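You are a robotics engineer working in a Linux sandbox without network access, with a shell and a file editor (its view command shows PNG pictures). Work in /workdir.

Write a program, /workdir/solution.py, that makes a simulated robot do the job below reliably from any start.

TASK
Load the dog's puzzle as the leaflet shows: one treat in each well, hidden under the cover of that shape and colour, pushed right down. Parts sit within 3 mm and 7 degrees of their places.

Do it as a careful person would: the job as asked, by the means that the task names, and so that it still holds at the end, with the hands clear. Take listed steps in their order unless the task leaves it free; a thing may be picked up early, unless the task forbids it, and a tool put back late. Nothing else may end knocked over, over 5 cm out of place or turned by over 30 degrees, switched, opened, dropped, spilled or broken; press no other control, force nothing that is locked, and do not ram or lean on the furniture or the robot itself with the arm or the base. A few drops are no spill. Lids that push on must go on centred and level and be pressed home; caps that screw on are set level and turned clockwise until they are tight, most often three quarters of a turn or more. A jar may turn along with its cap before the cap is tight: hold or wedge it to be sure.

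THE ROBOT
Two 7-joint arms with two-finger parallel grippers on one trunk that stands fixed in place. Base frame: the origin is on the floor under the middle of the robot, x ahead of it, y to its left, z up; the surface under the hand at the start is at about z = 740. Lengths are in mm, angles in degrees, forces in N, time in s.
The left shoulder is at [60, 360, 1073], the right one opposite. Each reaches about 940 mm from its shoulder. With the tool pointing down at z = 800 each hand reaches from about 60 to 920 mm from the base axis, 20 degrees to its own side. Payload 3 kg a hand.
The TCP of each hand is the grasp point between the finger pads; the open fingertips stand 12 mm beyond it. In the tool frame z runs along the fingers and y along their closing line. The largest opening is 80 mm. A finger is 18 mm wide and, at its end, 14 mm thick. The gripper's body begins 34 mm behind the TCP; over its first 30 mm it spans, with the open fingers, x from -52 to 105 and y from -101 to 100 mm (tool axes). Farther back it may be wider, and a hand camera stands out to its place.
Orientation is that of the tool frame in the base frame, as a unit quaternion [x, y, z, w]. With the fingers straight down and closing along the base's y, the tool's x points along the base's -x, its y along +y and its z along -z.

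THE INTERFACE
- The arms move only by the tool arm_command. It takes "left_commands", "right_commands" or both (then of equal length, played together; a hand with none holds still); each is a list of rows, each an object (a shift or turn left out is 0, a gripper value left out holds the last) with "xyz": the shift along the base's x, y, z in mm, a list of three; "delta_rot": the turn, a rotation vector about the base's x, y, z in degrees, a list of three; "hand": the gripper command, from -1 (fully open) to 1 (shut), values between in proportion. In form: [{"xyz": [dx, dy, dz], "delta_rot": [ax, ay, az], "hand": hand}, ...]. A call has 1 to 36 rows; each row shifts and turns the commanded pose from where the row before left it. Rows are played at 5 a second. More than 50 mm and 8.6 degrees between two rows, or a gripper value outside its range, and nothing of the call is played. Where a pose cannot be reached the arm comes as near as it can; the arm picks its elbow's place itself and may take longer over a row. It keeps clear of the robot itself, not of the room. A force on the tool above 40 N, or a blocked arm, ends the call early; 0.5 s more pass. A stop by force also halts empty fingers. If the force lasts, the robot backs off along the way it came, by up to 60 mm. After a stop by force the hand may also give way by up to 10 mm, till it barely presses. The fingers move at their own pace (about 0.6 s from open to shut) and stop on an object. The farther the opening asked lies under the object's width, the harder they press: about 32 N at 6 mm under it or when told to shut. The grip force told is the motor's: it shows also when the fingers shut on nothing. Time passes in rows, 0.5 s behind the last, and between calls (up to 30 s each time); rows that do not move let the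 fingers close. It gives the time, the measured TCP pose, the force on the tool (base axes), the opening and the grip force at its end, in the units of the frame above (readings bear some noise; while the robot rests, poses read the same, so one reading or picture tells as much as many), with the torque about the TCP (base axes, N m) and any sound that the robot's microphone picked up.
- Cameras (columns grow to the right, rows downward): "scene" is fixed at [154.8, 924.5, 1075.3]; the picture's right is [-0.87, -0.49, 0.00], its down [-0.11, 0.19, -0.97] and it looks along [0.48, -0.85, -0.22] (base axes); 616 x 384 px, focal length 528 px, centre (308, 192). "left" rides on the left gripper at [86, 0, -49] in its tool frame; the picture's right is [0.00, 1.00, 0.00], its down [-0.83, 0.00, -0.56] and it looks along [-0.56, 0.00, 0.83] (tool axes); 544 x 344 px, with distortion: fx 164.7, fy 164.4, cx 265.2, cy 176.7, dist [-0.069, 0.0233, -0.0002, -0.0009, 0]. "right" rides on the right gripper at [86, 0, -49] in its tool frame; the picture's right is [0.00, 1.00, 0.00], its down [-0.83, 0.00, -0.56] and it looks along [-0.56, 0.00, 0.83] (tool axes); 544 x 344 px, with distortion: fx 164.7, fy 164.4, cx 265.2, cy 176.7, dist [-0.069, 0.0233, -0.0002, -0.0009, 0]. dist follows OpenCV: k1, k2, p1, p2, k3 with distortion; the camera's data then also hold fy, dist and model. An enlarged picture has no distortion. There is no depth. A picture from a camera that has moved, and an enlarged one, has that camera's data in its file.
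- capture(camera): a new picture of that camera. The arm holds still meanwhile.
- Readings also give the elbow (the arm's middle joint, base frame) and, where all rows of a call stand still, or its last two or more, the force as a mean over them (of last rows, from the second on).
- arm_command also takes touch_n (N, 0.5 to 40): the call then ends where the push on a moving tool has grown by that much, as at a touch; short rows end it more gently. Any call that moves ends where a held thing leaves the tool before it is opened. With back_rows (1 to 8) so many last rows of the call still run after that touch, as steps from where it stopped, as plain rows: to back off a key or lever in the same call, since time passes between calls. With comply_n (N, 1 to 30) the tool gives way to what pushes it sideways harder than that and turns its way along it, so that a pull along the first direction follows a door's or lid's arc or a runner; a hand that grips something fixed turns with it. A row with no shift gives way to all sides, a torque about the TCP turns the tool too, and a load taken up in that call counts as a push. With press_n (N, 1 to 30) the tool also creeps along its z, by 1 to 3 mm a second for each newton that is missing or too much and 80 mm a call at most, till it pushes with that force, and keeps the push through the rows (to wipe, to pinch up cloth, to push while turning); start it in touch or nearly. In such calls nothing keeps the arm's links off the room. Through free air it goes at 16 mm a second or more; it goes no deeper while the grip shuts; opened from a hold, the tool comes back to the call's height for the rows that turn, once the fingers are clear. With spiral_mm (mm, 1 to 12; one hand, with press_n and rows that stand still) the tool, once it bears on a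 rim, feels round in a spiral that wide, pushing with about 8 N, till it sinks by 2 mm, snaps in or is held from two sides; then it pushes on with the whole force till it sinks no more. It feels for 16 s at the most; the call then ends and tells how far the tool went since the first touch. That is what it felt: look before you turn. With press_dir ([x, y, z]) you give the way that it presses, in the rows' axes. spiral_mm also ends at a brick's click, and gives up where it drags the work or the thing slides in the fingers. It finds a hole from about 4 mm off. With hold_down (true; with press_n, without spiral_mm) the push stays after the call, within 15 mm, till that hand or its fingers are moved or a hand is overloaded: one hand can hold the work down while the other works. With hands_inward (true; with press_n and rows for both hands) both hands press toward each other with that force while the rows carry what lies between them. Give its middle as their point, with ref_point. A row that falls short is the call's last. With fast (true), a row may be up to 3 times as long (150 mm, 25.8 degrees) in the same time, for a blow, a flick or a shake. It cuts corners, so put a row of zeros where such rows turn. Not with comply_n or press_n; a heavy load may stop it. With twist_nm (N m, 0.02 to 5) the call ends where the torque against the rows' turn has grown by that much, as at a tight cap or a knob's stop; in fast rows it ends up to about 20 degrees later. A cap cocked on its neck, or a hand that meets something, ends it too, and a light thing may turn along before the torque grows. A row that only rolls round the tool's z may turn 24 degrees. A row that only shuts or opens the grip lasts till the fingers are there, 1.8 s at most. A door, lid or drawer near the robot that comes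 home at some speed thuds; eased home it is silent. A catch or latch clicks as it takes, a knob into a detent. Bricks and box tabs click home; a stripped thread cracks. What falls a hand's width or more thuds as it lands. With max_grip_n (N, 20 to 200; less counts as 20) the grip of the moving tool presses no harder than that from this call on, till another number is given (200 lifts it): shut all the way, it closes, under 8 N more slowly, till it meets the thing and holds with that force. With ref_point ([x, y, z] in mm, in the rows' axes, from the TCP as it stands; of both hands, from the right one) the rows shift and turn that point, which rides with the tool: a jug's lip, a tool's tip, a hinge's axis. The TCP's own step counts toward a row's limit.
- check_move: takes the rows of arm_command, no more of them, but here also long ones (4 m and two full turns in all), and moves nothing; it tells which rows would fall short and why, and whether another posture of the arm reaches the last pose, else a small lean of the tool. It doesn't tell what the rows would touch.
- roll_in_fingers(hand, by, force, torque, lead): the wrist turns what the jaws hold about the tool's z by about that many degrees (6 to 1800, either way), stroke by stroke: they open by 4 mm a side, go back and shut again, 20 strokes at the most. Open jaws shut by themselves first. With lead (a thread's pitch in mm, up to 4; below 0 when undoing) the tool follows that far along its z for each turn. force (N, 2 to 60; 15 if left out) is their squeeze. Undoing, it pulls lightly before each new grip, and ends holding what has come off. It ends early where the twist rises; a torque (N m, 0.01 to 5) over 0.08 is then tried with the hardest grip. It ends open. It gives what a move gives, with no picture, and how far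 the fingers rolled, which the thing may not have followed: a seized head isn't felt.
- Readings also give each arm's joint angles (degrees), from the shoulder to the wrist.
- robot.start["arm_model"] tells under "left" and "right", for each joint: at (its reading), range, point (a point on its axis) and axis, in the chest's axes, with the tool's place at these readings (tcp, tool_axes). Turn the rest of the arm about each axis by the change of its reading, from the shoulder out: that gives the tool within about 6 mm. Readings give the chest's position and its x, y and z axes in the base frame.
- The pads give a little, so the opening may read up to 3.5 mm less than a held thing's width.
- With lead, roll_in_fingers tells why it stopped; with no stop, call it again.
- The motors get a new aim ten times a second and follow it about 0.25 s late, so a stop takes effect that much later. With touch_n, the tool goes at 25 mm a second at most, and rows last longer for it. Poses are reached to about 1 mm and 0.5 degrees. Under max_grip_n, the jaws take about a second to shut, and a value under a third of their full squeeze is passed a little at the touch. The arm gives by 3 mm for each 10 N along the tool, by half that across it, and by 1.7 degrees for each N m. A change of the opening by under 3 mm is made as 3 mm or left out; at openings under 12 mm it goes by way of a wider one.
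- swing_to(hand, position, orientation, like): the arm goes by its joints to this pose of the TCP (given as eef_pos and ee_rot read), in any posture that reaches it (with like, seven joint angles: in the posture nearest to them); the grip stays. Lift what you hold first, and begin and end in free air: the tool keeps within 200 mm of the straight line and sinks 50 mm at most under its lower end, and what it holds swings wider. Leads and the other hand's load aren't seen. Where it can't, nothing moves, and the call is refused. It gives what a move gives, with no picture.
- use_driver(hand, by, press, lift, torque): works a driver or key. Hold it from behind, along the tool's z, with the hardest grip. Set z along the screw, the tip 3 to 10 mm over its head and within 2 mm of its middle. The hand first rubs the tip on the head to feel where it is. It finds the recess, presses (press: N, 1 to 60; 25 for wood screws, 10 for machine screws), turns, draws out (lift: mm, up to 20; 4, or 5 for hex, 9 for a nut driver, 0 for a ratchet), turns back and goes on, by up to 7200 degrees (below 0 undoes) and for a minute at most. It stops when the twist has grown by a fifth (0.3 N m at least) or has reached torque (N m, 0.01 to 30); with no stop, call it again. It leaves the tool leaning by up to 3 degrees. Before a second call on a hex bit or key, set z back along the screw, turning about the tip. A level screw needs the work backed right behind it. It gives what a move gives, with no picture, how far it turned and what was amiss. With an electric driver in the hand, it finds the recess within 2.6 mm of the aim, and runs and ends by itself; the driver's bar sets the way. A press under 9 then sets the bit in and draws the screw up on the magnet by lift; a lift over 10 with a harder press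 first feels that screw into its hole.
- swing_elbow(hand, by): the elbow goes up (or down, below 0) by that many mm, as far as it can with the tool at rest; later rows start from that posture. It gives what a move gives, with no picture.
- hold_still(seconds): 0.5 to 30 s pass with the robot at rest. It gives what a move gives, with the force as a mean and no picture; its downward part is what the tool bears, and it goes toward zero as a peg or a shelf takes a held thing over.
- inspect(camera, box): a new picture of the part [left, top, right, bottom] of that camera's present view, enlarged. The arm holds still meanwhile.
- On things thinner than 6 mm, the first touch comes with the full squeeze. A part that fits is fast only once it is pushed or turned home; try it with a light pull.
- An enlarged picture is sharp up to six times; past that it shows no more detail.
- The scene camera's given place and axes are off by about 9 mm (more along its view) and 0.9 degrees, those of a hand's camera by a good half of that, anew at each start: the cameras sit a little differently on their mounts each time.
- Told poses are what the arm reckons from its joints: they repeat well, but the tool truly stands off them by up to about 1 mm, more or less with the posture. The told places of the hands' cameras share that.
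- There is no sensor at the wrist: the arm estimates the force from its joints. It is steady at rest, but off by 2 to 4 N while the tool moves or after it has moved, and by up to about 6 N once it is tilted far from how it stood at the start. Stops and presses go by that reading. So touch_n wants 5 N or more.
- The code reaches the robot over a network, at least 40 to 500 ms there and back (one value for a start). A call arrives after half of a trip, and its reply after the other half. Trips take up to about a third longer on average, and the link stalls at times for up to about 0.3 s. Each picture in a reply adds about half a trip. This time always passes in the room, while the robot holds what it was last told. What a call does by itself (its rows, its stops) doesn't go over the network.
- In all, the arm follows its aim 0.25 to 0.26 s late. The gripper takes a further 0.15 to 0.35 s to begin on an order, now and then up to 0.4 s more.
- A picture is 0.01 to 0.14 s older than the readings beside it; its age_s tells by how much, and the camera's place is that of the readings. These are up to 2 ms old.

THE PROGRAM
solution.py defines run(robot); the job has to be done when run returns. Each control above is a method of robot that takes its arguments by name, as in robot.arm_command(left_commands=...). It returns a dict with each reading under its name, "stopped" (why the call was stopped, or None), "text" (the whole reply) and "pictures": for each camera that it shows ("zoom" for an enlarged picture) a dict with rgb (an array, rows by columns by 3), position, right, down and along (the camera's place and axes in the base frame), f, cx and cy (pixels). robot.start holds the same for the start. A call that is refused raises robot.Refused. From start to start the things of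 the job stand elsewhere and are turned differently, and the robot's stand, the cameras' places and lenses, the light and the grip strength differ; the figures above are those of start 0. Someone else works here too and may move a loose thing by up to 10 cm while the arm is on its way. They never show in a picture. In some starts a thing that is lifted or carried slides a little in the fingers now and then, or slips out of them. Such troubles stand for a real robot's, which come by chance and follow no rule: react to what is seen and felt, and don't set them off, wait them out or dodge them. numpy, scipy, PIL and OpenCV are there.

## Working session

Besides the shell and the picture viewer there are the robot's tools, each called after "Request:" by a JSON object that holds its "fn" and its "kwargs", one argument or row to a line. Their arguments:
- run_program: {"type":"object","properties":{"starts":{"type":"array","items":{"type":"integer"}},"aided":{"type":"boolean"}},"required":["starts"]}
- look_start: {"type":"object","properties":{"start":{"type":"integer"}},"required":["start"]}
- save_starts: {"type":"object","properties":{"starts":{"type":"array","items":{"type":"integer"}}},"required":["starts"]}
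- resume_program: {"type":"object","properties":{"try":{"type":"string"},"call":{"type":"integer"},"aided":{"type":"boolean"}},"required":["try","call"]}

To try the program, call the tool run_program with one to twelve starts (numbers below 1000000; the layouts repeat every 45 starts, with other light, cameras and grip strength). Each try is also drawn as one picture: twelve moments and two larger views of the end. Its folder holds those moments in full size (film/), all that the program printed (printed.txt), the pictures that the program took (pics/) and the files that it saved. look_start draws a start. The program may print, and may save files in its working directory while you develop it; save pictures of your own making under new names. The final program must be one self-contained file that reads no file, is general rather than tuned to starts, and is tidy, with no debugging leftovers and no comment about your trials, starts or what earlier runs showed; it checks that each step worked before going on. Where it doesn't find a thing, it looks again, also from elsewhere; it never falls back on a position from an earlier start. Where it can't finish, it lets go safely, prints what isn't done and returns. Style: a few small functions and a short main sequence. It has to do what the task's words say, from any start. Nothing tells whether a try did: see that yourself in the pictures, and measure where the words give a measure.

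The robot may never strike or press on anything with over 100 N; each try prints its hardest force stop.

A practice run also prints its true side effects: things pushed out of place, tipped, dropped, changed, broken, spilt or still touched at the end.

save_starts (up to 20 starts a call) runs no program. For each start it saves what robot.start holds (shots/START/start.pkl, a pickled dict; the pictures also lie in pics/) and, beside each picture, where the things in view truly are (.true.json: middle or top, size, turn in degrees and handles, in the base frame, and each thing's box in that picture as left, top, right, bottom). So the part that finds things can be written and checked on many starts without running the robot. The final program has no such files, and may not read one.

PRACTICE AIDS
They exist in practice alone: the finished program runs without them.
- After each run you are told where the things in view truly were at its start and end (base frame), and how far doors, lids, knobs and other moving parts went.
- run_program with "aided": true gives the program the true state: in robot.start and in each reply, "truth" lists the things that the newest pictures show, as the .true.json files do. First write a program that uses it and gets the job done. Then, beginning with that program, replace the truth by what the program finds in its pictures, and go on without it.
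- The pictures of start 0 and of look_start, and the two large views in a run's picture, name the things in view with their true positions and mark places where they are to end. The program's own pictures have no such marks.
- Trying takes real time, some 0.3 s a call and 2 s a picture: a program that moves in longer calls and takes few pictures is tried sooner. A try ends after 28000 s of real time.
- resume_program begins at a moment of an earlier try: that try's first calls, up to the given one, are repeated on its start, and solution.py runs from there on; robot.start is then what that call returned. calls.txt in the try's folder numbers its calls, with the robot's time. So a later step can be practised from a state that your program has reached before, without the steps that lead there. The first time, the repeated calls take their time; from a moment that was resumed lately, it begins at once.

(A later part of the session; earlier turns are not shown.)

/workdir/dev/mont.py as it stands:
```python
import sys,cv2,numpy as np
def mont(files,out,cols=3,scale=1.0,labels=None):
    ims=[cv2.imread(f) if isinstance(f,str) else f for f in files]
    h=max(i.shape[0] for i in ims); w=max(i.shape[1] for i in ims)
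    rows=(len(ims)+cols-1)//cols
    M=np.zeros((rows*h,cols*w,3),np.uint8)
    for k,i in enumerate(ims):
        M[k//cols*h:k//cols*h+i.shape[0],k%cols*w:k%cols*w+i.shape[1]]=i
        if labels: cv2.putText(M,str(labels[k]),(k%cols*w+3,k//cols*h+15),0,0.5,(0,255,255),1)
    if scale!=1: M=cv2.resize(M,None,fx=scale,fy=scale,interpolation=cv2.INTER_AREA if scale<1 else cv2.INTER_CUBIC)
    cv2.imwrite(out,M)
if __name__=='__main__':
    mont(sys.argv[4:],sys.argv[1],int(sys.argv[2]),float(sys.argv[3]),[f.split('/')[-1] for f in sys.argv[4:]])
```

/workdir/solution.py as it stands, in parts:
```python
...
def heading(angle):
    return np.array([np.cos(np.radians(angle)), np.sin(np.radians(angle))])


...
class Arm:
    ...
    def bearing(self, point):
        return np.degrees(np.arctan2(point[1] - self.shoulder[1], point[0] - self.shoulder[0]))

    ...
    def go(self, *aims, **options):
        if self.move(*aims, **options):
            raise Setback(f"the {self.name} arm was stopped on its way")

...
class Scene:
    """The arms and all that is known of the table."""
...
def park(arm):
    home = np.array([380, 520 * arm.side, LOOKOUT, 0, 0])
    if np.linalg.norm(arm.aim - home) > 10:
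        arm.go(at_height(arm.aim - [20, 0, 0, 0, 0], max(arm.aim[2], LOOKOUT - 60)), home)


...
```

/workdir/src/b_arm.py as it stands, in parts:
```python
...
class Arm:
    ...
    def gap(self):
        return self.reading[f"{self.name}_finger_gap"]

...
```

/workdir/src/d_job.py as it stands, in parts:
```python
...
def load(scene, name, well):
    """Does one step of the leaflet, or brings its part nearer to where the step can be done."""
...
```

View /workdir/dev/m.png

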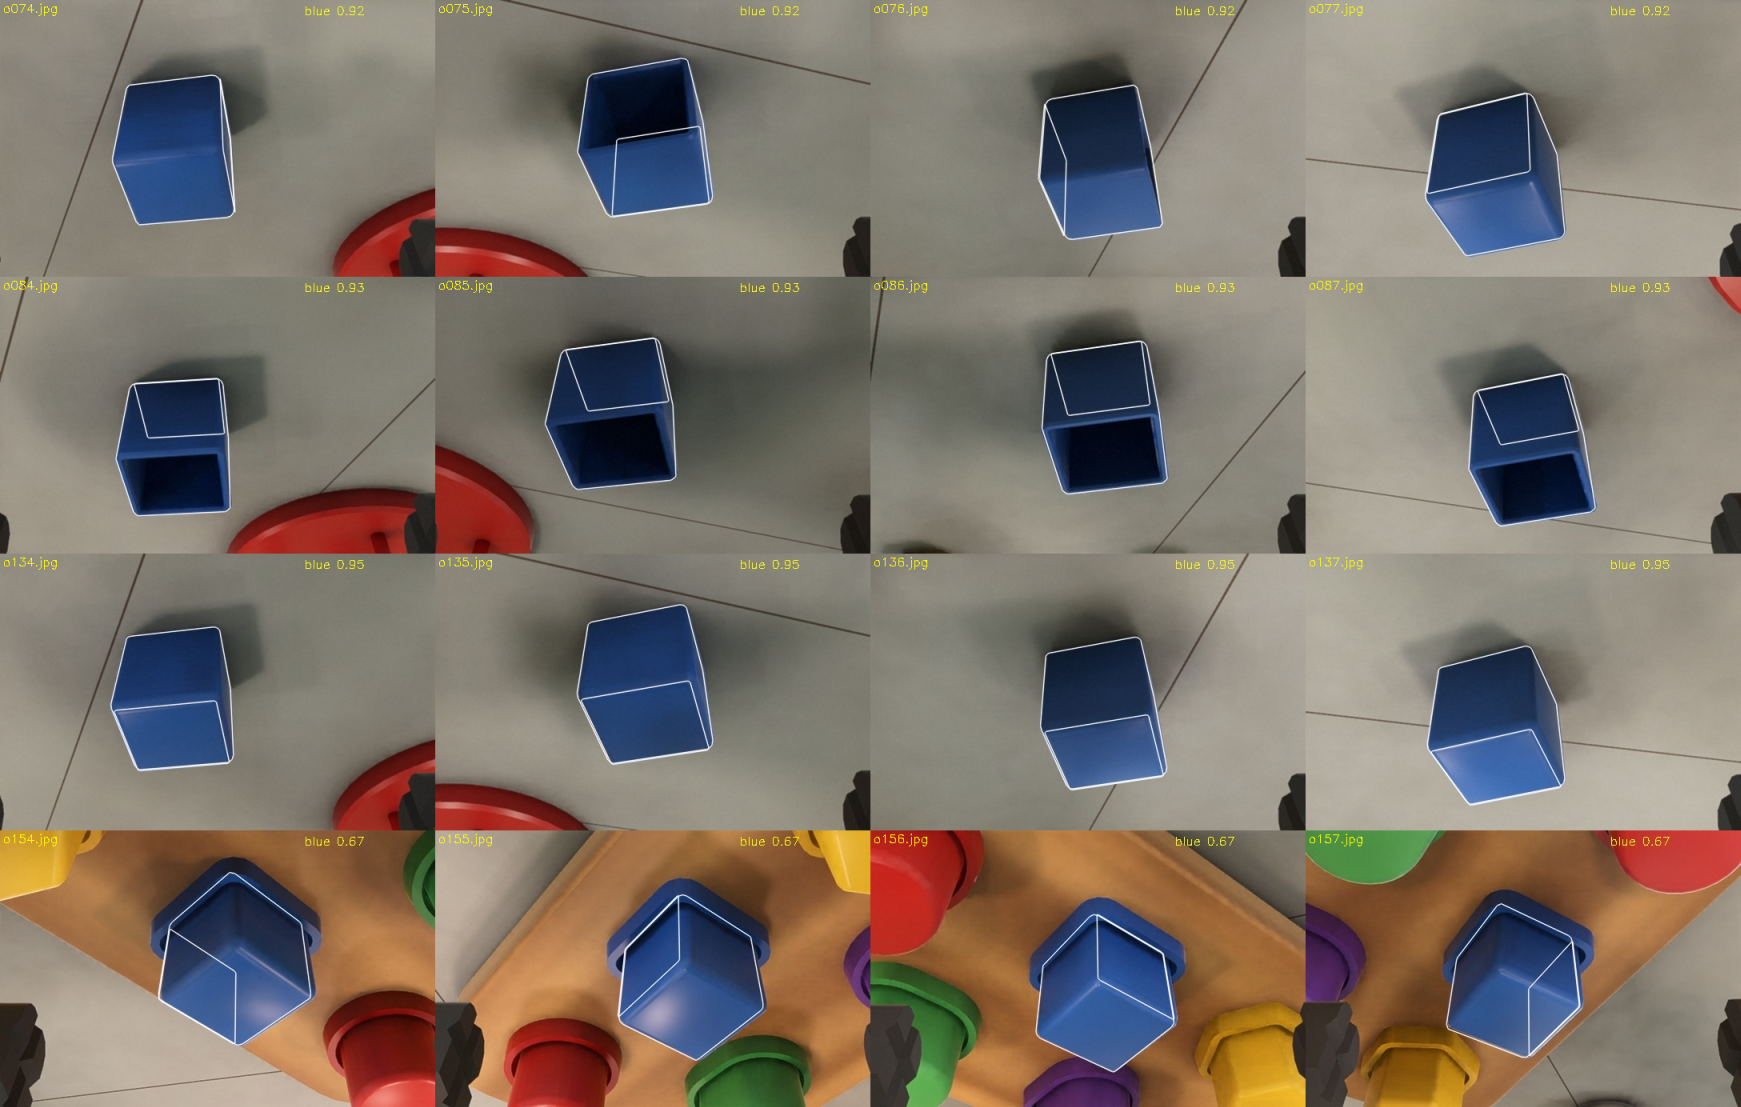

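```bash
cd /workdir && sed -n 178,226p runs/015_start14/log.txt | cut -c1-200; sed -n 541,547p runs/015_start14/log.txt | cut -c1-200
```

```text
  R t218 n5  [ 688.6 -165.7  829.6   86.7    0.1] gap 42.3 F [-0.1, 1.7, -0.8] J [-12  43  32 101 -31  45 -51] 
  R t222 n17  [463.3 167.3 899.5  95.5   0.2] gap 42.3 F [-1.6, 1.0, -0.5] J [ 18  39  40  99 -30  53 -25] 
   fit line_up measure red [463.3 167.3 888.5   5.5   0.2] d [ 0.3  0.7  0.4 -0.   0.2] match 1.00 pic 55
   fit line_up measure_well red [462.8 168.  770.   35.8   0. ] d [0.9 1.7 0.2 0.  0. ] match 0.95 pic 55
   fit sits_right measure treat [463.7 169.7 779.2  35.8   0. ] d [-0.4  1.3 -0.  -1.1  0. ] match 0.82 pic 55
   sits treat 4.5 True
lower (array([463.4, 168.9, 799.8,  95.8,   0.5]), np.float64(799.1))
  R t225 n9  [463.4 168.8 813.   96.    0.6] gap 42.3 F [-1.4, -0.3, -0.8] J [ 22  47  35  98 -36  45 -22] 
  R t228 n12 {'touch_n': 6} [463.8 169.3 799.4  96.    0.5] gap 42.3 F [-0.6, 1.5, 1.3] J [ 22  49  34  98 -36  45 -22] 
  R t229 n1  [463.8 169.3 799.5  96.    0.5] gap 56.3 F [-0.5, 1.5, 1.5] J [ 22  49  34  98 -36  45 -22] 
  R t230 n4  [463.5 169.5 834.3  95.9  -0. ] gap 56.3 F [0.2, -0.3, -0.8] J [ 20  46  37  98 -35  48 -22] 
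push_home 
  R t233 n1  [463.5 169.5 834.3  95.9  -0. ] gap 13.3 F [0.4, -0.4, -0.8] J [ 20  46  37  98 -35  48 -22] 
  R t235 n7 {'touch_n': 7} [464.8 169.  820.5  95.9  -0. ] gap 13.3 F [0.0, 1.5, 1.2] J [ 21  47  36  98 -36  47 -22] stopped in row 6 (right hand): the force on the tool changed by as much as was ask
  R t237 n6 {'press_n': 14, 'press_dir': [0, 0, -1]} [465.  169.4 820.4  95.9  -0. ] gap 13.3 F [-1.9, -2.1, 13.2] J [ 21  47  36  98 -36  47 -22] 
  R t238 n4  [464.6 168.7 853.1  95.9  -0. ] gap 13.3 F [-2.7, 0.4, -0.4] J [ 20  44  38  99 -34  50 -23] 
load ('blue', 'blue')
 plan blue [849.8 -83.  759.   43.2   0. ] right Grip(turn=0, lean=20, skew=0, shift=0) goal [697.  39. 759.  30.   0.] cost 23.0
  R t242 n15  [849.2 -83.2 860.5  43.4  20. ] gap 13.3 F [-0.3, 1.2, -0.9] J [  2  65  27  59 -20  43 -20] 
  R t244 n1  [849.2 -83.1 860.6  43.4  20. ] gap 60.3 F [-0.3, 1.2, -0.9] J [  2  65  27  59 -20  43 -20] 
   fit remeasure measure blue [849.8 -83.  759.   43.2   0. ] d [-3.7  0.9  0.  -0.   0. ] match 1.00 pic 56
  R t245 n5  [846.4 -82.5 815.   42.9  19.9] gap 60.3 F [-1.0, 1.8, 0.8] J [  3  69  26  58 -20  40 -19] 
  R t248 n8 {'touch_n': 9} [845.9 -82.1 770.3  43.5  20.2] gap 60.3 F [-1.1, 0.5, 1.1] J [  5  74  24  54 -21  37 -20] 
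   fit remeasure measure blue [846.1 -82.1 759.1  43.2   0. ] d [ 0.1  0.3  0.1  0.3 -0. ] match 0.98 pic 57
  R t251 n3 {'max_grip_n': 20} [845.9 -82.1 770.3  43.5  20.2] gap 40.3 F [-1.1, 0.7, 1.0] J [  5  74  24  54 -21  37 -20] 
set_down [697.  39. 759.  30.   0.]
  R t252 n4  [846.  -81.5 829.8  43.4  19.9] gap 40.3 F [-1.3, 0.5, -0.7] J [  3  67  26  59 -20  40 -20] 
  R t256 n16  [697.8  38.9 814.9  29.8  20.2] gap 40.3 F [-1.9, 0.6, 1.4] J [ 20  49  13  92 -24  21  18] 
lower (array([697.,  39., 770.,  30.,  20.]), np.float64(766.0))
  R t258 n6  [696.2  39.9 783.6  29.9  20.1] gap 40.3 F [-1.7, -2.0, 1.8] J [ 21  53  11  90 -25  19  19] 
  R t261 n14 {'touch_n': 6} [698.7  38.3 770.6  30.3  20.1] gap 40.3 F [0.3, 1.9, 1.8] J [ 21  55  11  89 -25  18  18] stopped in row 13 (right hand): the force on the tool changed by as much as was a
  R t262 n1  [698.8  38.3 770.6  30.3  20.1] gap 54.2 F [0.3, 1.9, 1.8] J [ 21  55  11  89 -25  18  18] 
  R t264 n5  [698.6  38.4 850.5  30.1  20.1] gap 54.2 F [-0.9, -0.4, -1.1] J [ 19  45  14  93 -23  24  16] 
load ('blue', 'blue')
find_parts 
  R t269 n21  [ 380.1 -519.5 1050.5    0.1    0.1] gap 54.2 F [-2.0, 1.1, -0.9] J [-20 -33  -6 154  -4  59 -23] 
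  L t271 n9  [ 469.8  330.4 1050.4    0.1    0.2] gap 30.7 F [-0.3, 2.1, 0.0] J [ 24 -24 -19 145  -9  57  11] 
   wide 58
  L t280 n36  [ 760.1   11.4  884.5 -201.8   -0.4] gap 30.7 F [1.2, 1.2, 0.2] J [  29   57   -4   58    4   65 -177] 
  L t281 n3  [ 760.6   12.   844.3 -201.7    0.2] gap 30.7 F [0.4, 1.3, 1.3] J [  28   61   -3   57    3   63 -177] 
  L t282 n1  [ 760.6   12.   844.5 -201.7    0.2] gap 80.0 F [0.5, 1.3, 1.2] J [  28   61   -3   57    3   63 -177] 
  L t287 n21  [ 728.9   94.2  844.  -117.1   -0.1] gap 80.0 F [0.7, 0.6, 1.1] J [  37   48  -20   84   19   52 -105] 
  L t292 n17  [642.1  65.  843.8 -26.7  -0.1] gap 80.0 F [-1.0, 1.2, 0.9] J [ 59  42 -36 102  32  47 -20] 
  L t296 n17  [665.5 -19.1 843.6  58.    0.1] gap 80.0 F [0.8, 1.2, 1.1] J [ 66  57 -46  83  44  59  68] 
   fallen blue [700.  36. 759.   0.   0.] -> [697.2  36.9 757.8  84.8  89.6] match 0.71 pics [59, 60, 61, 62]
 plan blue [697.2  36.9 757.8  84.8  89.6] right Grip(turn=0, lean=-60, skew=0, shift=4) goal [ 430. -252.  759.   30.    0.] cost 29.8
  L t303 n20  [ 378.7  519.7 1050.8    0.1   -0.1] gap 80.0 F [-0.1, 0.9, 1.0] J [ 116   40 -145  153   24   64  -47] 
  R t308 n23  [687.5  30.7 859.6  30.9  29.5] gap 54.2 F [-0.7, 1.9, -0.5] J [ 22  41   8 102 -26   8  21] 
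  R t310 n1  [687.5  30.7 859.8  30.9  29.5] gap 60.3 F [-0.6, 2.0, -0.5] J [ 22  41   8 102 -26   8  21] 
review 
  R t973 n21  [ 378.7 -519.8 1050.9    0.    -0. ] gap 12.8 F [-1.4, -0.7, 0.3] J [  7 -39 -31 153 -22  63  -8] 
  L t976 n15  [564.  190.3 950.1 -43.6   0. ] gap 12.8 F [-0.7, 2.0, 1.5] J [ 97  44 -84 126  52  61 -60] 
   fit review measure_well blue [539.8 223.6 770.   35.8   0. ] d [-0.4  0.6 -0.1  0.1  0. ] match 0.94 pic 148
   fit sits_right measure blue [539.4 224.2 788.9  36.    0. ] d [0. 0. 0. 0. 0.] match 0.00 pic 148
   sits blue 5 False
   fit review measure_well green [545.6 126.7 770.   35.8   0. ] d [-0.8  1.6 -0.1 -0.   0. ] match 1.00 pic 149
```

```bash
cd /workdir && grep -n -B2 "sits red 5 False" runs/015_start9/log.txt | head -4 | cut -c1-160; python3 dev/mont.py dev/m.png 4 0.85 runs/015_start14/o059.jpg runs/015_start14/o06[0-2].jpg runs/015_start14/o14[89].jpg runs/015_start5/o100.jpg runs/015_start5/o097.jpg runs/015_start14/o16[4-7].jpg
```

```text
218-   fit review measure_well red [480.3 310.2 770.   -4.6   0. ] d [ 0.2  0.  -0.1  0.   0. ] match 0.86 pic 63
219-   fit sits_right measure red [480.5 310.2 788.9  -4.6   0. ] d [0. 0. 0. 0. 0.] match 0.00 pic 63
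220:   sits red 5 False
```

View /workdir/dev/m.png

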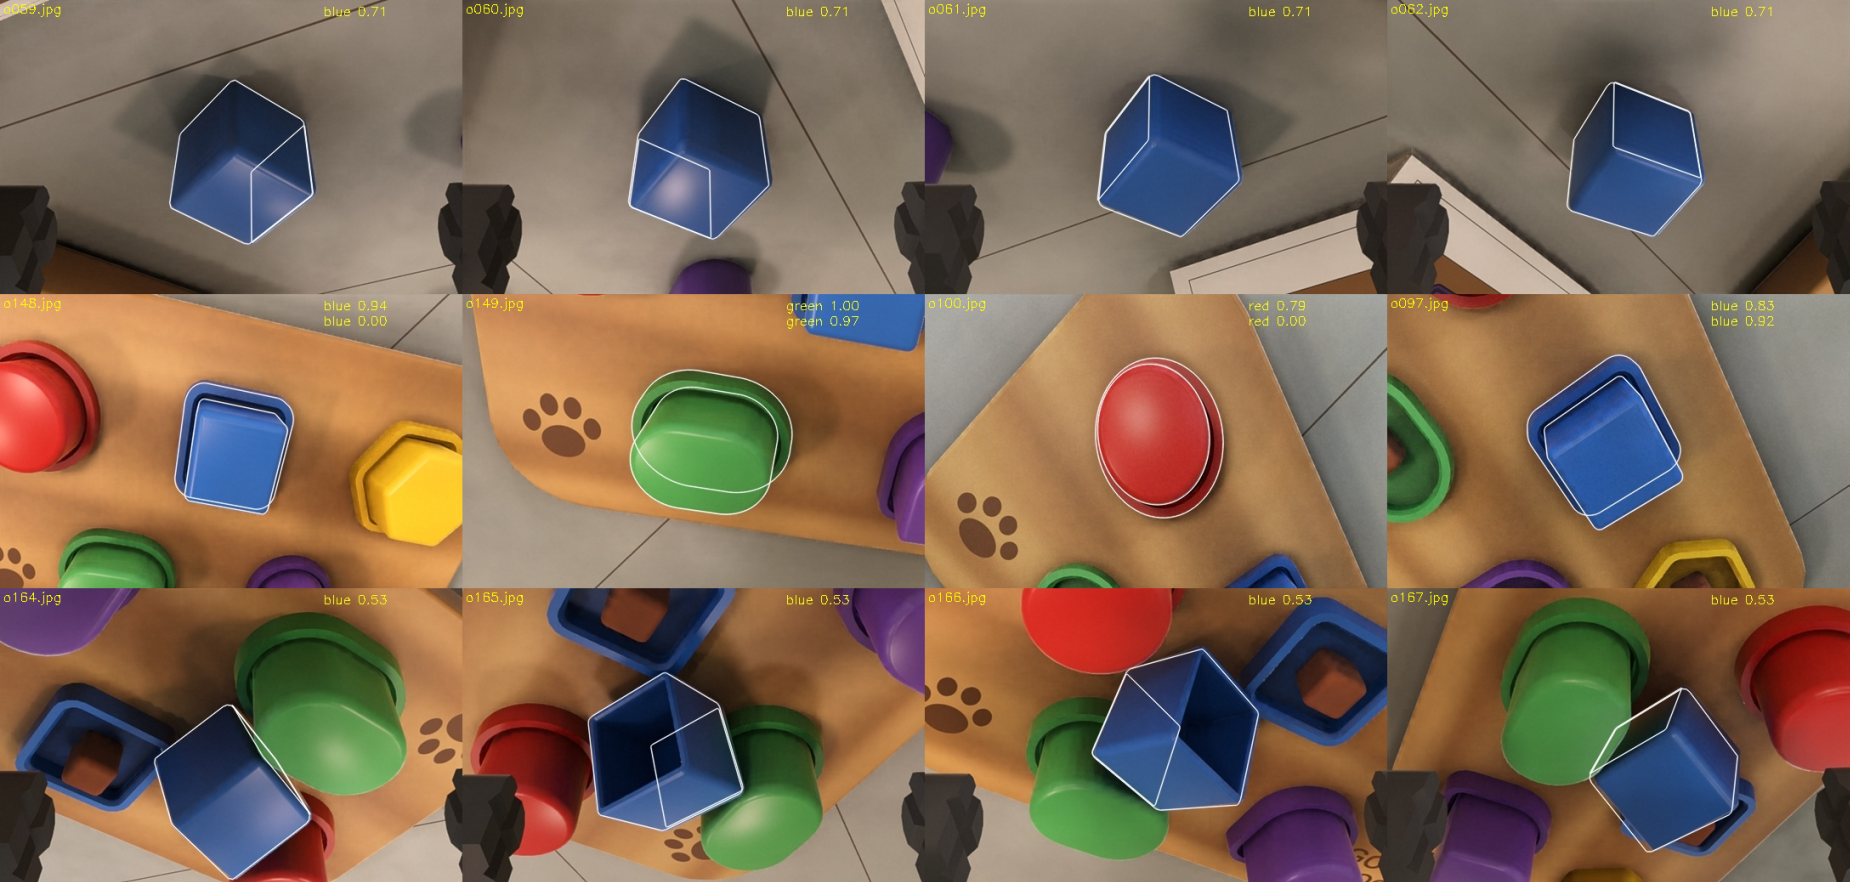

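```bash
cd /workdir && grep -n -E "^(load|SETBACK|recover| plan|set_down|   fallen|review|END)|False" runs/015_start1/log.txt | cut -c1-170 | tail -n 52; grep -n -B3 -A2 "40 N\|above" runs/015_start1/log.txt | cut -c1-260 | head -20
```

```text
175:set_down [508.   0. 759.  60.   0.]
183:load ('blue', 'blue')
194:   fallen blue [502.   0. 759.   0.   0.] -> [506.    0.5 758.8 -29.9   1.2] match 1.00 pics [49, 50, 51, 52]
195: plan blue [506.    0.5 758.8 -29.9   1.2] left Grip(turn=270, lean=0, skew=0, shift=0) goal [687.2 196.5 789.   -0.7   0. ] cost 8.8
217:load ('yellow', 'yellow')
218: plan yellow [611.6 -50.  759.   21.5   0. ] left Grip(turn=300, lean=0, skew=0, shift=0) goal [782.2 195.4 789.   -0.7   0. ] cost 9.1
242:load ('purple', 'purple')
243: plan purple [ 697.2  -33.2  759.  -153.4    0. ] left Grip(turn=0, lean=0, skew=0, shift=0) goal [738.3 114.4 789.   -0.7   0. ] cost 10.2
267:load ('green', 'green')
268: plan green [ 624.5 -185.6  759.    59.5    0. ] right Grip(turn=0, lean=0, skew=0, shift=0) goal [634.3 115.1 789.   -0.7   0. ] cost 9.1
293:review 
307:   sits red 5 False
311:load ('red', 'red')
320:   fallen red [586. 198. 789.   0.   0.] -> [592.4 197.7 788.5 125.6   1. ] match 0.98 pics [69, 70, 71, 72]
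321: plan red [592.4 197.7 788.5 125.6   1. ] right Grip(turn=300, lean=0, skew=0, shift=0) goal [592.3 197.6 789.  119.3   0. ] cost 8.7
344:review 
358:   sits red 5 False
362:load ('red', 'red')
370:   fallen red [586. 198. 789.   0.   0.] -> [592.5 198.1 789.1  -2.4   1.2] match 0.93 pics [80, 81, 82, 83]
371: plan red [592.5 198.1 789.1  -2.4   1.2] right Grip(turn=60, lean=0, skew=0, shift=0) goal [592.3 197.6 789.   -0.7   0. ] cost 8.8
394:review 
408:   sits red 5 False
412:load ('red', 'red')
420:   fallen red [586. 198. 789.   0.   0.] -> [592.5 197.7 789.1 -10.6   0.5] match 0.92 pics [91, 92, 93, 94]
421: plan red [592.5 197.7 789.1 -10.6   0.5] right Grip(turn=90, lean=0, skew=0, shift=0) goal [592.3 197.6 789.   -0.7   0. ] cost 8.7
444:review 
458:   sits red 5 False
462:load ('red', 'red')
470:   fallen red [586. 198. 789.   0.   0.] -> [592.7 198.3 789.   97.2   1.1] match 0.91 pics [102, 103, 104, 105]
471: plan red [592.7 198.3 789.   97.2   1.1] left Grip(turn=210, lean=0, skew=0, shift=0) goal [592.3 197.6 789.   89.3   0. ] cost 8.8
493:review 
506:   sits red 5 False
510:load ('red', 'red')
519:   fallen red [586. 198. 789.   0.   0.] -> [592.3 198.4 789.  -13.1   1. ] match 0.91 pics [113, 114, 115, 116]
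520: plan red [592.3 198.4 789.  -13.1   1. ] right Grip(turn=60, lean=0, skew=0, shift=0) goal [592.3 197.6 789.   -0.7   0. ] cost 8.8
543:review 
557:   sits red 5 False
561:load ('red', 'red')
569:   fallen red [583. 198. 789.   0.   0.] -> [592.6 198.5 789.2  32.9   0.9] match 0.92 pics [124, 125, 126, 127]
570: plan red [592.6 198.5 789.2  32.9   0.9] right Grip(turn=30, lean=0, skew=0, shift=0) goal [592.3 197.6 789.   29.3   0. ] cost 8.7
593:review 
607:   sits red 5 False
611:load ('red', 'red')
619:   fallen red [586. 198. 789.   0.   0.] -> [592.8 198.5 789.   -6.8   0.1] match 0.93 pics [135, 136, 137, 138]
620: plan red [592.8 198.5 789.   -6.8   0.1] left Grip(turn=300, lean=0, skew=0, shift=0) goal [592.3 197.6 789.   -0.7   0. ] cost 8.6
642:review 
655:   sits red 5 False
659:load ('red', 'red')
668:   fallen red [586. 198. 789.   0.   0.] -> [592.  198.9 789.  -17.2   1.1] match 0.91 pics [146, 147, 148, 149]
669: plan red [592.  198.9 789.  -17.2   1.1] left Grip(turn=330, lean=0, skew=0, shift=0) goal [592.3 197.6 789.  -30.7   0. ] cost 8.8
691:review 
709:END 10 pics 155 real 1023 leaflets [array([928.,  99., 740.,  -6.,   0.]), array([ 934., -573.,  740.,    2.,    0.])]
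473-  L t660 n1  [591.8 199.  860.1 -52.8  -0.8] gap 62.7 F [-0.1, -1.7, 1.7] J [ 134  -45 -115  122  -55   52    0] 
474-  L t661 n4  [593.4 197.9 844.6 -52.7  -1.3] gap 62.7 F [0.6, -0.5, 1.8] J [ 136  -46 -117  121  -57   52    1] 
475-  L t664 n8 {'touch_n': 9} [592.5 198.2 799.9 -52.8  -0.9] gap 62.7 F [-0.1, -2.1, 0.1] J [ 140  -50 -123  120  -62   48    3] 
476:  L t665 n3 {'max_grip_n': 20} [592.7 198.6 800.1 -52.8  -0.8] gap 42.6 F [1.5, -0.9, 0.2] J [ 140  -50 -123  120  -62   48    3] stopped in row 1 (left hand): the force on the tool passed its limit at 40 N (the readings are from after the 
477-  L t666 n3  [592.7 198.1 830.  -52.8  -0.8] gap 42.6 F [3.0, 0.0, -0.9] J [ 137  -48 -119  121  -58   50    1] 
478-  L t668 n7  [592.1 198.4 898.7 -60.7  -0.1] gap 42.6 F [0.8, -0.1, 1.8] J [ 129  -43 -109  122  -53   55   -9] 
```

```bash
cd /workdir && grep -h -B1 "sits treat 4.5" runs/015_*/log.txt | grep fit | awk '{print}' | sed -E 's/.* d \[(.*)\] match (\S+).*/\1 | \2/' | tr '\n' ';' | cut -c1-1500; echo; python3 - <<'EOF'
import pickle,numpy as np
s=pickle.load(open('/workdir/shots/0/start.pkl','rb'))
print(s['arm_model']['left']['range'], s['arm_model']['right']['range'])
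print(s['arm_model']['left'])
EOF
grep -rl "check_move" runs/*/calls.txt | head; cat dev/check.py; ls runs
```

```text
 0.2  1.3 -0.1 -1.   0.  | 0.88;-1.2  0.9 -0.  -0.4  0.  | 0.99; 0.3  1.4 -0.  -0.7  0.  | 1.00; 0.3  1.2 -0.1 -0.2  0.  | 0.94; 0.5  1.3 -0.1 -1.   0.  | 0.78; 0.3  1.2 -0.  -1.   0.  | 0.90; 0.3  1.2 -0.1 -2.   0.  | 0.93;-0.1  1.3 -0.   0.3  0.  | 0.97; 0.3 -0.2 -0.1  1.2  0.1 | 0.81; 0.4  1.  -0.1 -1.4  0.  | 0.97; 0.5  1.  -0.1 -1.8  0.1 | 0.96; 0.5 -0.4 -0.1  0.8  0.1 | 0.74; 0.4 -0.3 -0.1  1.   0.  | 0.86;-0.4  1.3 -0.  -1.1  0.  | 0.82;-0.6  0.1 -0.1 -0.4  0.  | 0.96; 0.4 -0.3 -0.   1.3  0.  | 0.99;-0.5  0.4 -0.1 -0.8  0.  | 0.88;-1.   1.1 -0.1  0.1  0.  | 0.74; 1.4  1.1  0.  -0.8  0.  | 1.00; 0.9  1.3  0.  -0.9  0.  | 1.00; 1.7 -0.3 -0.1  1.2  0.  | 0.90; 1.7 -0.3 -0.1  0.4  0.  | 0.86; 1.9  0.  -0.1  0.9  0.  | 0.81; 1.9  0.1 -0.  -0.4  0.  | 0.93; 1.9 -0.  -0.1  0.1  0.  | 0.81;-1.9  0.4 -0.   0.7  0.  | 0.99;

[[-164.0, 164.0], [-99.0, 99.0], [-164.0, 164.0], [6.0, 174.0], [-164.0, 164.0], [-33.0, 179.0], [-209.0, 119.0]] [[-164.0, 164.0], [-99.0, 99.0], [-164.0, 164.0], [6.0, 174.0], [-164.0, 164.0], [-33.0, 179.0], [-209.0, 119.0]]
{'at': [4.84, -23.23, 7.18, 142.06, 3.1, 61.08, 10.16], 'range': [[-164.0, 164.0], [-99.0, 99.0], [-164.0, 164.0], [6.0, 174.0], [-164.0, 164.0], [-33.0, 179.0], [-209.0, 119.0]], 'point': [[60.0, 360.0, 0.0], [60.0, 360.0, 0.0], [-64.2, 370.5, 290.4], [9.9, 353.9, 322.7], [379.4, 284.8, 208.8], [379.4, 284.8, 208.8], [466.0, 269.9, 101.7]], 'axis': [[0.0, 0.0, -1.0], [0.0843, 0.9964, 0.0], [0.393, -0.0333, -0.9189], [0.1981, 0.9789, 0.0493], [-0.862, 0.1501, 0.4842], [0.1726, 0.985, 0.002], [0.0003, -0.002, 1.0]], 'slides': [False, False, False, False, False, False, False], 'tcp': [466.0, 270.1, 1.7], 'tool_axes':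 [[-1.0, -0.0039, 0.0003], [-0.0039, 1.0, 0.002], [-0.0003, 0.002, -1.0]]}
runs/013_start0/calls.txt
"""usage: check.py < pasted 'at the end' is not available; reads calls/truth from run folder if present"""
002_start1
004_start0
005_start3
006_start3
007_start3
008_start1
008_start10
008_start14
008_start15
008_start20
008_start25
008_start30
008_start34
008_start35
008_start38
008_start5
008_start9
009_start0
009_start3
010_start0
010_start3
011_start0
011_start1
011_start11
011_start4
011_start5
011_start9
012_start1
012_start11
012_start14
012_start16
012_start20
012_start21
012_start4
012_start9
013_start0
014_start2
014_start3
014_start7
014_start8
015_start1
015_start14
015_start5
015_start9
```

```bash
cd /workdir && ls runs/013_start0; head -c 2500 runs/013_start0/printed.txt; echo; head -c 2500 runs/013_start0/log.txt
```

```text
calls.txt
film
film.png
log.txt
pics
printed.txt
solution.py

420 300 -150 35 417 every row is in reach
420 300 -150 -58 255 left hand would fall short: row 3, 4 (row 3: joint 4, 7 at its end (1 is at the shoulder); short by 2.0 mm and 34.0 degrees; another posture of the arm reaches the last pose)
420 300 -120 35 417 every row is in reach
420 300 -120 -58 255 every row is in reach
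420 300 -90 35 391 every row is in reach
420 300 -90 -58 263 every row is in reach
420 300 -60 35 346 every row is in reach
420 300 -60 -58 324 every row is in reach
420 300 -30 35 294 every row is in reach
420 300 -30 -58 401 every row is in reach
420 300 0 35 257 every row is in reach
420 300 0 -58 466 every row is in reach
420 300 30 35 252 every row is in reach
420 300 30 -58 504 every row is in reach
420 300 60 35 252 every row is in reach
420 300 60 -58 504 every row is in reach
420 300 90 35 257 every row is in reach
420 300 90 -58 466 every row is in reach
420 300 120 35 294 every row is in reach
420 300 120 -58 401 every row is in reach
420 300 150 35 346 every row is in reach
420 300 150 -58 324 every row is in reach
450 50 -150 35 548 every row is in reach
450 50 -150 -58 365 left hand would fall short: row 4 (row 4: joint 2, 5 at its end (1 is at the shoulder); short by 33.0 mm and 0.0 degrees; another posture of the arm reaches the last pose)
450 50 -120 35 548 every row is in reach
450 50 -120 -58 365 every row is in reach
450 50 -90 35 519 every row is in reach
450 50 -90 -58 371 every row is in reach
450 50 -60 35 470 every row is in reach
450 50 -60 -58 434 every row is in reach
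450 50 -30 35 415 every row is in reach
450 50 -30 -58 518 every row is in reach
450 50 0 35 374 every row is in reach
450 50 0 -58 591 every row is in reach
450 50 30 35 360 every row is in reach
450 50 30 -58 633 every row is in reach
450 50 60 35 360 every row is in reach
450 50 60 -58 633 every row is in reach
450 50 90 35 374 every row is in reach
450 50 90 -58 591 every row is in reach
450 50 120 35 415 every row is in reach
450 50 120 -58 518 every row is in reach
450 50 150 35 470 every row is in reach
450 50 150 -58 434 every row is in reach
560 250 -150 35 561 every row is in reach
560 250 -150 -58 377 left hand would fall short: row 4 (row 4: joint 2, 5 at its end (1 is at the shoulder); short by 25.0 mm and 1.0 degrees; another posture of the arm reaches the last pose)
560 250 -120 35 561 every row is in reach
560 250 -120 -58 377 every row is in reach
560 250 -90 35 533 every row is in reach
560 250 -90 -58 383 every row is in reach
56
```

```bash
cd /workdir && python3 - <<'EOF'
import re,glob,numpy as np
for d in sorted(glob.glob('runs/015_*'))[:4]:
    last={}; n=0
    print(d)
    for l in open(d+'/log.txt'):
        m=re.match(r'\s+([LR]) t(\d+) n(\d+).*?\[([-\d. ]+)\] gap.*J \[([-\d ]+)\]',l)
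        if not m: continue
        J=np.array(m[5].split(),int); a=np.array(m[4].split(),float)
        if m[1] in last and abs(J[0]-last[m[1]][1][0])>60 and n<7:
            n+=1; print(' ',m[1],m[2],last[m[1]][0].round(),last[m[1]][1],'->',a.round(),J)
        last[m[1]]=(a,J)
EOF
```

```text
runs/015_start1
  L 690 [687. 155. 950. -43.  -0.] [ 147  -48 -115   97  -47   66    2] -> [ 470.  330. 1050.    0.   -0.] [ 66 -41 -56 143 -36  68  34]
  L 698 [ 470.  330. 1050.    0.   -0.] [ 66 -41 -56 143 -36  68  34] -> [ 649.  184.  874. -192.    0.] [ 133  -70 -102  107  -73   73 -136]
  L 717 [562. 137. 874.  68.  -0.] [ 148  -32 -124  125  -40   43  119] -> [ 379.  521. 1050.    0.   -0.] [ 45 -70 -58 149 -53  88  19]
  L 758 [ 379.  521. 1050.    0.   -0.] [ 45 -70 -58 149 -53  88  19] -> [687. 155. 950. -43.   0.] [ 142  -57 -106   97  -57   73    6]
  L 762 [687. 155. 950. -43.   0.] [ 142  -57 -106   97  -57   73    6] -> [ 470.  330. 1050.    0.   -0.] [ 76 -53 -62 142 -46  76  42]
  L 787 [559. 138. 875.  68.  -0.] [ 147  -32 -123  126  -40   43  119] -> [ 378.  520. 1050.    0.   -0.] [ 45 -71 -58 149 -54  89  19]
  L 827 [ 378.  520. 1050.    0.   -0.] [ 45 -71 -58 149 -54  89  19] -> [687. 155. 950. -43.  -0.] [ 143  -57 -106   96  -58   73    6]
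runs/015_start14
  R 438 [ 442. -245.  830.   29.  -56.] [ 22  32  -1 115  -7  88  -5] -> [ 434. -249.  830.   29.   -8.] [102  39 -76 148  57  46 -51]
  R 822 [ 506. -240.  844.  190.    0.] [  62   16  -44  144   25   27 -193] -> [ 380. -520. 1049.    0.   -0.] [  0 -36 -25 153 -17  62 -13]
  L 1040 [ 469.  330. 1050.    0.    0.] [ 65 -41 -55 143 -36  67  33] -> [ 599.  139.  874. -198.   -0.] [ 134  -67 -101  115  -73   71 -134]
  L 1076 [ 469.  330. 1050.   -0.   -0.] [ 72 -47 -60 142 -42  72  38] -> [ 597.  138.  874. -198.    0.] [ 133  -74  -97  115  -78   77 -132]
  L 1096 [504. 101. 874.  62.   0.] [ 149  -27 -120  133  -38   39  119] -> [ 380.  520. 1050.    0.   -0.] [ 48 -74 -59 148 -56  92  21]
runs/015_start5
  R 378 [737. -30. 844. 201.   0.] [  -8   71   58   68  -58   71 -153] -> [ 380. -521. 1051.    0.   -0.] [-148   54  128  150  -42   75    8]
  L 382 [ 379.  520. 1050.    0.   -0.] [ 31 -53 -51 151 -40  74   8] -> [576. 220. 860. -70.   0.] [ 136  -34 -122  128  -45   42  -24]
  L 493 [542. 158. 874.  69.   0.] [ 144  -28 -122  131  -37   40  118] -> [ 380.  520. 1050.    0.   -0.] [ 46 -71 -59 148 -54  89  20]
  L 526 [ 380.  520. 1050.    0.   -0.] [ 46 -71 -59 148 -54  89  20] -> [575. 220. 859. -54.   1.] [ 122  -58 -104  126  -70   61    4]
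  L 637 [542. 158. 874.  70.  -0.] [ 144  -27 -123  131  -36   39  118] -> [ 379.  520. 1050.    0.    0.] [ 45 -70 -58 149 -54  88  19]
  L 670 [ 379.  520. 1050.    0.    0.] [ 45 -70 -58 149 -54  88  19] -> [574. 220. 860. -28.   0.] [ 125  -50 -108  126  -63   54   27]
  L 781 [542. 158. 874.  70.   0.] [ 144  -27 -122  131  -37   40  118] -> [ 379.  520. 1050.    0.    0.] [ 45 -71 -58 149 -54  88  19]
runs/015_start9
  R 41 [498. 160. 950. 145.   0.] [ 14  39  44  93 -30  61 -78] -> [ 379. -520. 1051.    0.   -0.] [-47 -35  20 153  12  61 -37]
  R 306 [482. 309. 851. 115.   2.] [ 39  67  36  53 -34  67 -46] -> [ 380. -520. 1050.    0.   -0.] [-35 -33   8 154   5  60 -31]
  L 312 [ 379.  519. 1050.    0.   -0.] [-68 -42  39 152  28  66 -49] -> [854.  59. 860. -36.  20.] [-140  -72  137   51   56   53  -36]
  L 410 [782.  98. 844. -20.  -0.] [ -4  65  41  63 -41  66  16] -> [481. 310. 860. -64.   0.] [-77  25  77 149 -46  34 -25]
  L 503 [ 380.  520. 1050.   -0.    0.] [-133   73  121  148  -55   90   20] -> [ 610.  199. 1050.    0.    0.] [-59  42  90 112 -44  73  46]
  L 534 [422. 154. 863.  64.  -0.] [-54  16  78 151 -33  30 117] -> [ 380.  521. 1050.    0.    0.] [-131   76  121  148  -56   93   22]
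  R 570 [ 831. -419.  839.  171.    0.] [-159  -69  132   60   48   69 -193] -> [ 461.  -90. 1050.   -0.   -0.] [-59 -65  72 127  60  88  -9]
```

```bash
cd /workdir && cat src/[a-z]_*.py > solution.py && cat >> solution.py <<'EOF'

def run(robot):
    np.set_printoptions(suppress=True, linewidth=220, precision=0)
    scene = Scene(robot); L, R = scene.arms; park(R)
    def show(t):
        r = L.reading; print(t, round(r["clock"]), L.aim, np.array(r["left_joint angles"]), "elbow", np.array(r["left_elbow"]), r["stopped"])
    def loop(c):
        for tw in (-130, -45, 45, 130):
            yaw = L.bearing(c) - 45 + tw; L.go(np.array([*(c - 65 * heading(yaw)), 900, yaw, 0]))
        L.go(np.array([470, 330, 1050, 0, 0])); L.go(np.array([610, 200, 1050, 0, 0]))
    for k in range(3): loop(np.array([540., 220])); show("loop")
    for by in (300, 300):
        try:
            L.reading = robot.swing_elbow(hand="left", by=by); show("elbow"); print(L.reading["text"][:300])
        except robot.Refused as e: print("refused", e)
    park(L); show("park")
    try:
        L.reading = robot.swing_elbow(hand="left", by=300); show("elbow")
    except robot.Refused as e: print("refused", e)
    try:
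        L.reading = robot.swing_to(hand="left", position=[380, 520, 1050], orientation=[0, 1, 0, 0], like=[-26, -30, 0, 150, 0, 60, -26]); show("swing"); print(L.reading["text"][:300])
    except robot.Refused as e: print("refused", e)
    for k in range(3):
        loop(np.array([540., 220])); show("loop")
        try:
            L.reading = robot.swing_elbow(hand="left", by=300); show("elbow")
        except robot.Refused as e: print("refused", e)
    r = robot.check_move(left_commands=[{"xyz": [500, 0, 0]}]); print({k: v for k, v in r.items() if k != "pictures"})
    L.reading = robot.arm_command(left_commands=[{"xyz": [45, 0, 5]}] * 12); print(L.reading["text"], L.reading["stopped"], list(L.reading))
EOF
```

```text
(no output)
```

Request:
{"fn": "run_program", "kwargs": {
  "starts": [0],
  "aided": true
}}

```text
start 0: the program ran to its end; ended at 155 s after 47 calls; force stops 0; side effects: none; picture: runs/016_start0/film.png
truly, at the start (base frame, mm): puzzle board middle [612.0, 217.0, 759.0], turned 162.0 degrees; dog treat middle [641.0, 494.0, 753.0], turned -92.0 degrees; red round cover middle [636.0, -67.0, 759.0], turned -1.0 degrees; dog treat middle [648.0, 442.0, 753.0], turned -89.0 degrees; blue square cover middle [726.0, 18.0, 759.0], turned 60.0 degrees; dog treat middle [705.0, 503.0, 753.0], turned -75.0 degrees; yellow hexagonal cover middle [502.0, -9.0, 759.0], turned 42.0 degrees; dog treat middle [712.0, 451.0, 753.0], turned -80.0 degrees; green oval cover middle [679.0, -157.0, 759.0], turned 91.0 degrees; dog treat middle [773.0, 486.0, 753.0], turned -92.0 degrees; purple arched cover middle [600.0, 0.0, 759.0], turned -2.0 degrees; feeder cover middle [670.0, -305.0, 754.0], turned -90.0 degrees; ant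 moat middle [815.0, -295.0, 753.0], turned -90.0 degrees; hanger rod middle [815.0, -390.0, 795.0], turned 90.0 degrees; nectar dish middle [690.0, -530.0, 774.0], turned -90.0 degrees
truly, at the end (base frame, mm): puzzle board middle [612.0, 217.0, 759.0], turned 162.0 degrees; dog treat middle [641.0, 494.0, 753.0], turned -92.0 degrees; red round cover middle [636.0, -67.0, 759.0], turned -1.0 degrees; dog treat middle [648.0, 442.0, 753.0], turned -89.0 degrees; blue square cover middle [726.0, 18.0, 759.0], turned 60.0 degrees; dog treat middle [705.0, 503.0, 753.0], turned -75.0 degrees; yellow hexagonal cover middle [502.0, -9.0, 759.0], turned 42.0 degrees; dog treat middle [712.0, 451.0, 753.0], turned -80.0 degrees; green oval cover middle [679.0, -157.0, 759.0], turned 91.0 degrees; dog treat middle [773.0, 486.0, 753.0], turned -92.0 degrees; purple arched cover middle [600.0, 0.0, 759.0], turned -2.0 degrees; puzzle leaflet middle [928.0, 167.0, 873.0], turned -94.0 degrees; nectar dish middle [690.0, -530.0, 774.0], turned -90.0 degrees; feeder flower middle [585.0, -765.0, 746.0], turned -67.0 degrees; treat plate middle [708.0, 477.0, 746.0], turned -82.0 degrees; feeder flower middle [655.0, -695.0, 746.0], turned -21.0 degrees
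759.0], 'size': [55.0, 39.0, 38.0], 'yaw': 91.0, 'tilt': 0, 'foot_top_z': [740.0, 778.0]}, {'name': 'dog treat', 'centre': [773.0, 486.0, 753.0], 'size': [18.0, 18.0, 18.0], 'yaw': -92.0, 'tilt': 0, 'foot_top_z': [744.0, 762.0]}, {'name': 'purple arched cover', 'centre': [600.0, 0.0, 759.0], 'size': [40.0, 44.0, 38.0], 'yaw': -2.0, 'tilt': 0, 'foot_top_z': [740.0, 778.0]}, {'name': 'puzzle leaflet', 'centre': [928.0, 167.0, 873.0], 'size': [420.0, 193.0, 265.0], 'yaw': -94.0, 'tilt': 0, 'foot_top_z': [740.0, 1005.0]}, {'name': 'treat plate', 'centre': [708.0, 477.0, 746.0], 'size': [130.0, 220.0, 12.0], 'yaw': -82.0, 'tilt': 0, 'foot_top_z': [740.0, 752.0]}, {'name': 'nectar dish', 'centre': [690.0, -530.0, 774.0], 'size': [200.0, 200.0, 68.0], 'yaw': -90.0, 'tilt': 0, 'foot_top_z': [740.0, 808.0]}, {'name': 'feeder flower', 'centre': [585.0, -765.0, 746.0], 'size': [35.0, 33.0, 13.0], 'yaw': -67.0, 'tilt': 0, 'foot_top_z': [740.0, 753.0]}, {'name': 'feeder flower', 'centre': [655.0, -695.0, 746.0], 'size': [35.0, 33.0, 13.0], 'yaw': -21.0, 'tilt': 0, 'foot_top_z': [740.0, 753.0]}]}
clock: 154.6
left_eef_pos: [819.4, 200.6, 1072.7]
left_ee_rot: [-0.001, 1.0, 0.0, -0.002]
left_ft_force: [2.4, -0.6, -1.1]
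left_wrist_torque: [-0.03, 0.26, -0.03]
left_finger_gap: 80.0
left_gripper_force: 0.0
left_joint angles: [16.0, 58.3, -14.0, 28.0, 11.9, 94.5, 9.5]
left_elbow: [364.1, 293.1, 1171.2]
left hand out of reach, approached as far as the arm can: row 5 (row 5: the arm is stretched; short by 16.0 mm and 0.0 degrees)
right_eef_pos: [379.7, -519.8, 1049.5]
right_ee_rot: [0.0, 1.0, 0.0, 0.0]
right_ft_force: [1.0, 0.4, -0.1]
right_wrist_torque: [-0.02, 0.12, -0.14]
right_finger_gap: 80.0
right_gripper_force: 0.2
right_joint angles: [-9.1, -34.2, -16.7, 153.6, -10.8, 59.9, -17.7]
right_elbow: [-54.9, -366.0, 1379.2]
left joints allow a turn about the tool's z of: [220.0, -110.0]
chest position: [0.1, 0.1, 1073.0]
chest axes: [[1.0, 0.0, 0.0], [0.0, 1.0, -0.0001], [0.0, 0.0001, 1.0]] None ['stopped', 'text', 'clock', 'left_eef_pos', 'left_ee_rot', 'left_ft_force', 'left_wrist_torque', 'left_finger_gap', 'left_gripper_force', 'left_joint angles', 'left_elbow', 'left hand out of reach, approached as far as the arm can', 'right_eef_pos', 'right_ee_rot', 'right_ft_force', 'right_wrist_torque', 'right_finger_gap', 'right_gripper_force', 'right_joint angles', 'right_elbow', "left joints allow a turn about the tool's z of", 'chest position', 'chest axes', 'truth', 'pictures']
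```

```bash
cd /workdir && grep -E "^(loop|elbow|park|swing|refused|\{)" runs/016_start0/printed.txt | cut -c1-330
```

```text
loop 26 [ 610.  200. 1050.   -0.    0.] [ 30.   6. -14. 115.   2.  60.  15.] elbow [ 166.  322. 1380.] None
loop 49 [ 610.  200. 1050.    0.    0.] [ 35.   6. -19. 115.   2.  59.  15.] elbow [ 164.  320. 1380.] None
loop 72 [ 610.  200. 1049.   -0.   -0.] [ 42.   6. -27. 115.   3.  60.  14.] elbow [ 165.  315. 1379.] None
elbow 73 [ 610.  200. 1050.   -0.   -0.] [ 42.   6. -27. 115.   3.  60.  14.] elbow [ 164.  316. 1379.] None
elbow 74 [ 610.  200. 1050.   -0.   -0.] [ 42.   6. -27. 115.   3.  60.  14.] elbow [ 164.  316. 1379.] None
park 77 [ 380.  520. 1050.   -0.   -0.] [ 18. -43. -41. 152. -29.  66.  -2.] elbow [ -86.  463. 1346.] None
elbow 79 [ 380.  519. 1050.   -0.    0.] [-15. -34. -11. 154.  -7.  59. -21.] elbow [ -48.  347. 1381.] None
swing 80 [ 380.  519. 1050.   -0.    0.] [-29. -33.   2. 154.   2.  59. -28.] elbow [ -29.  307. 1383.] None
loop 103 [ 611.  199. 1050.   -0.   -0.] [ 22.   6.  -6. 115.   1.  60.  16.] elbow [ 167.  326. 1380.] None
elbow 104 [ 610.  200. 1050.    0.   -0.] [ 22.   6.  -6. 115.   1.  60.  16.] elbow [ 167.  326. 1380.] None
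loop 127 [ 610.  200. 1049.    0.    0.] [ 27.   6. -11. 115.   1.  60.  16.] elbow [ 166.  323. 1380.] None
elbow 128 [ 610.  200. 1050.    0.    0.] [ 27.   6. -11. 115.   1.  60.  16.] elbow [ 166.  324. 1380.] None
loop 151 [ 611.  200. 1050.   -0.   -0.] [ 32.   6. -16. 115.   2.  60.  15.] elbow [ 166.  321. 1379.] None
elbow 152 [ 611.  200. 1049.   -0.   -0.] [ 32.   6. -16. 115.   2.  60.  15.] elbow [ 166.  321. 1379.] None
{'stopped': None, 'text': 'left hand would fall short: row 1 (row 1: the arm is stretched; short by 284.0 mm and 0.0 degrees; no clear posture reaches the last pose from here)', 'left hand would fall short': 'row 1 (row 1: the arm is stretched; short by 284.0 mm and 0.0 degrees; no clear posture reaches the last pose from here)'
```

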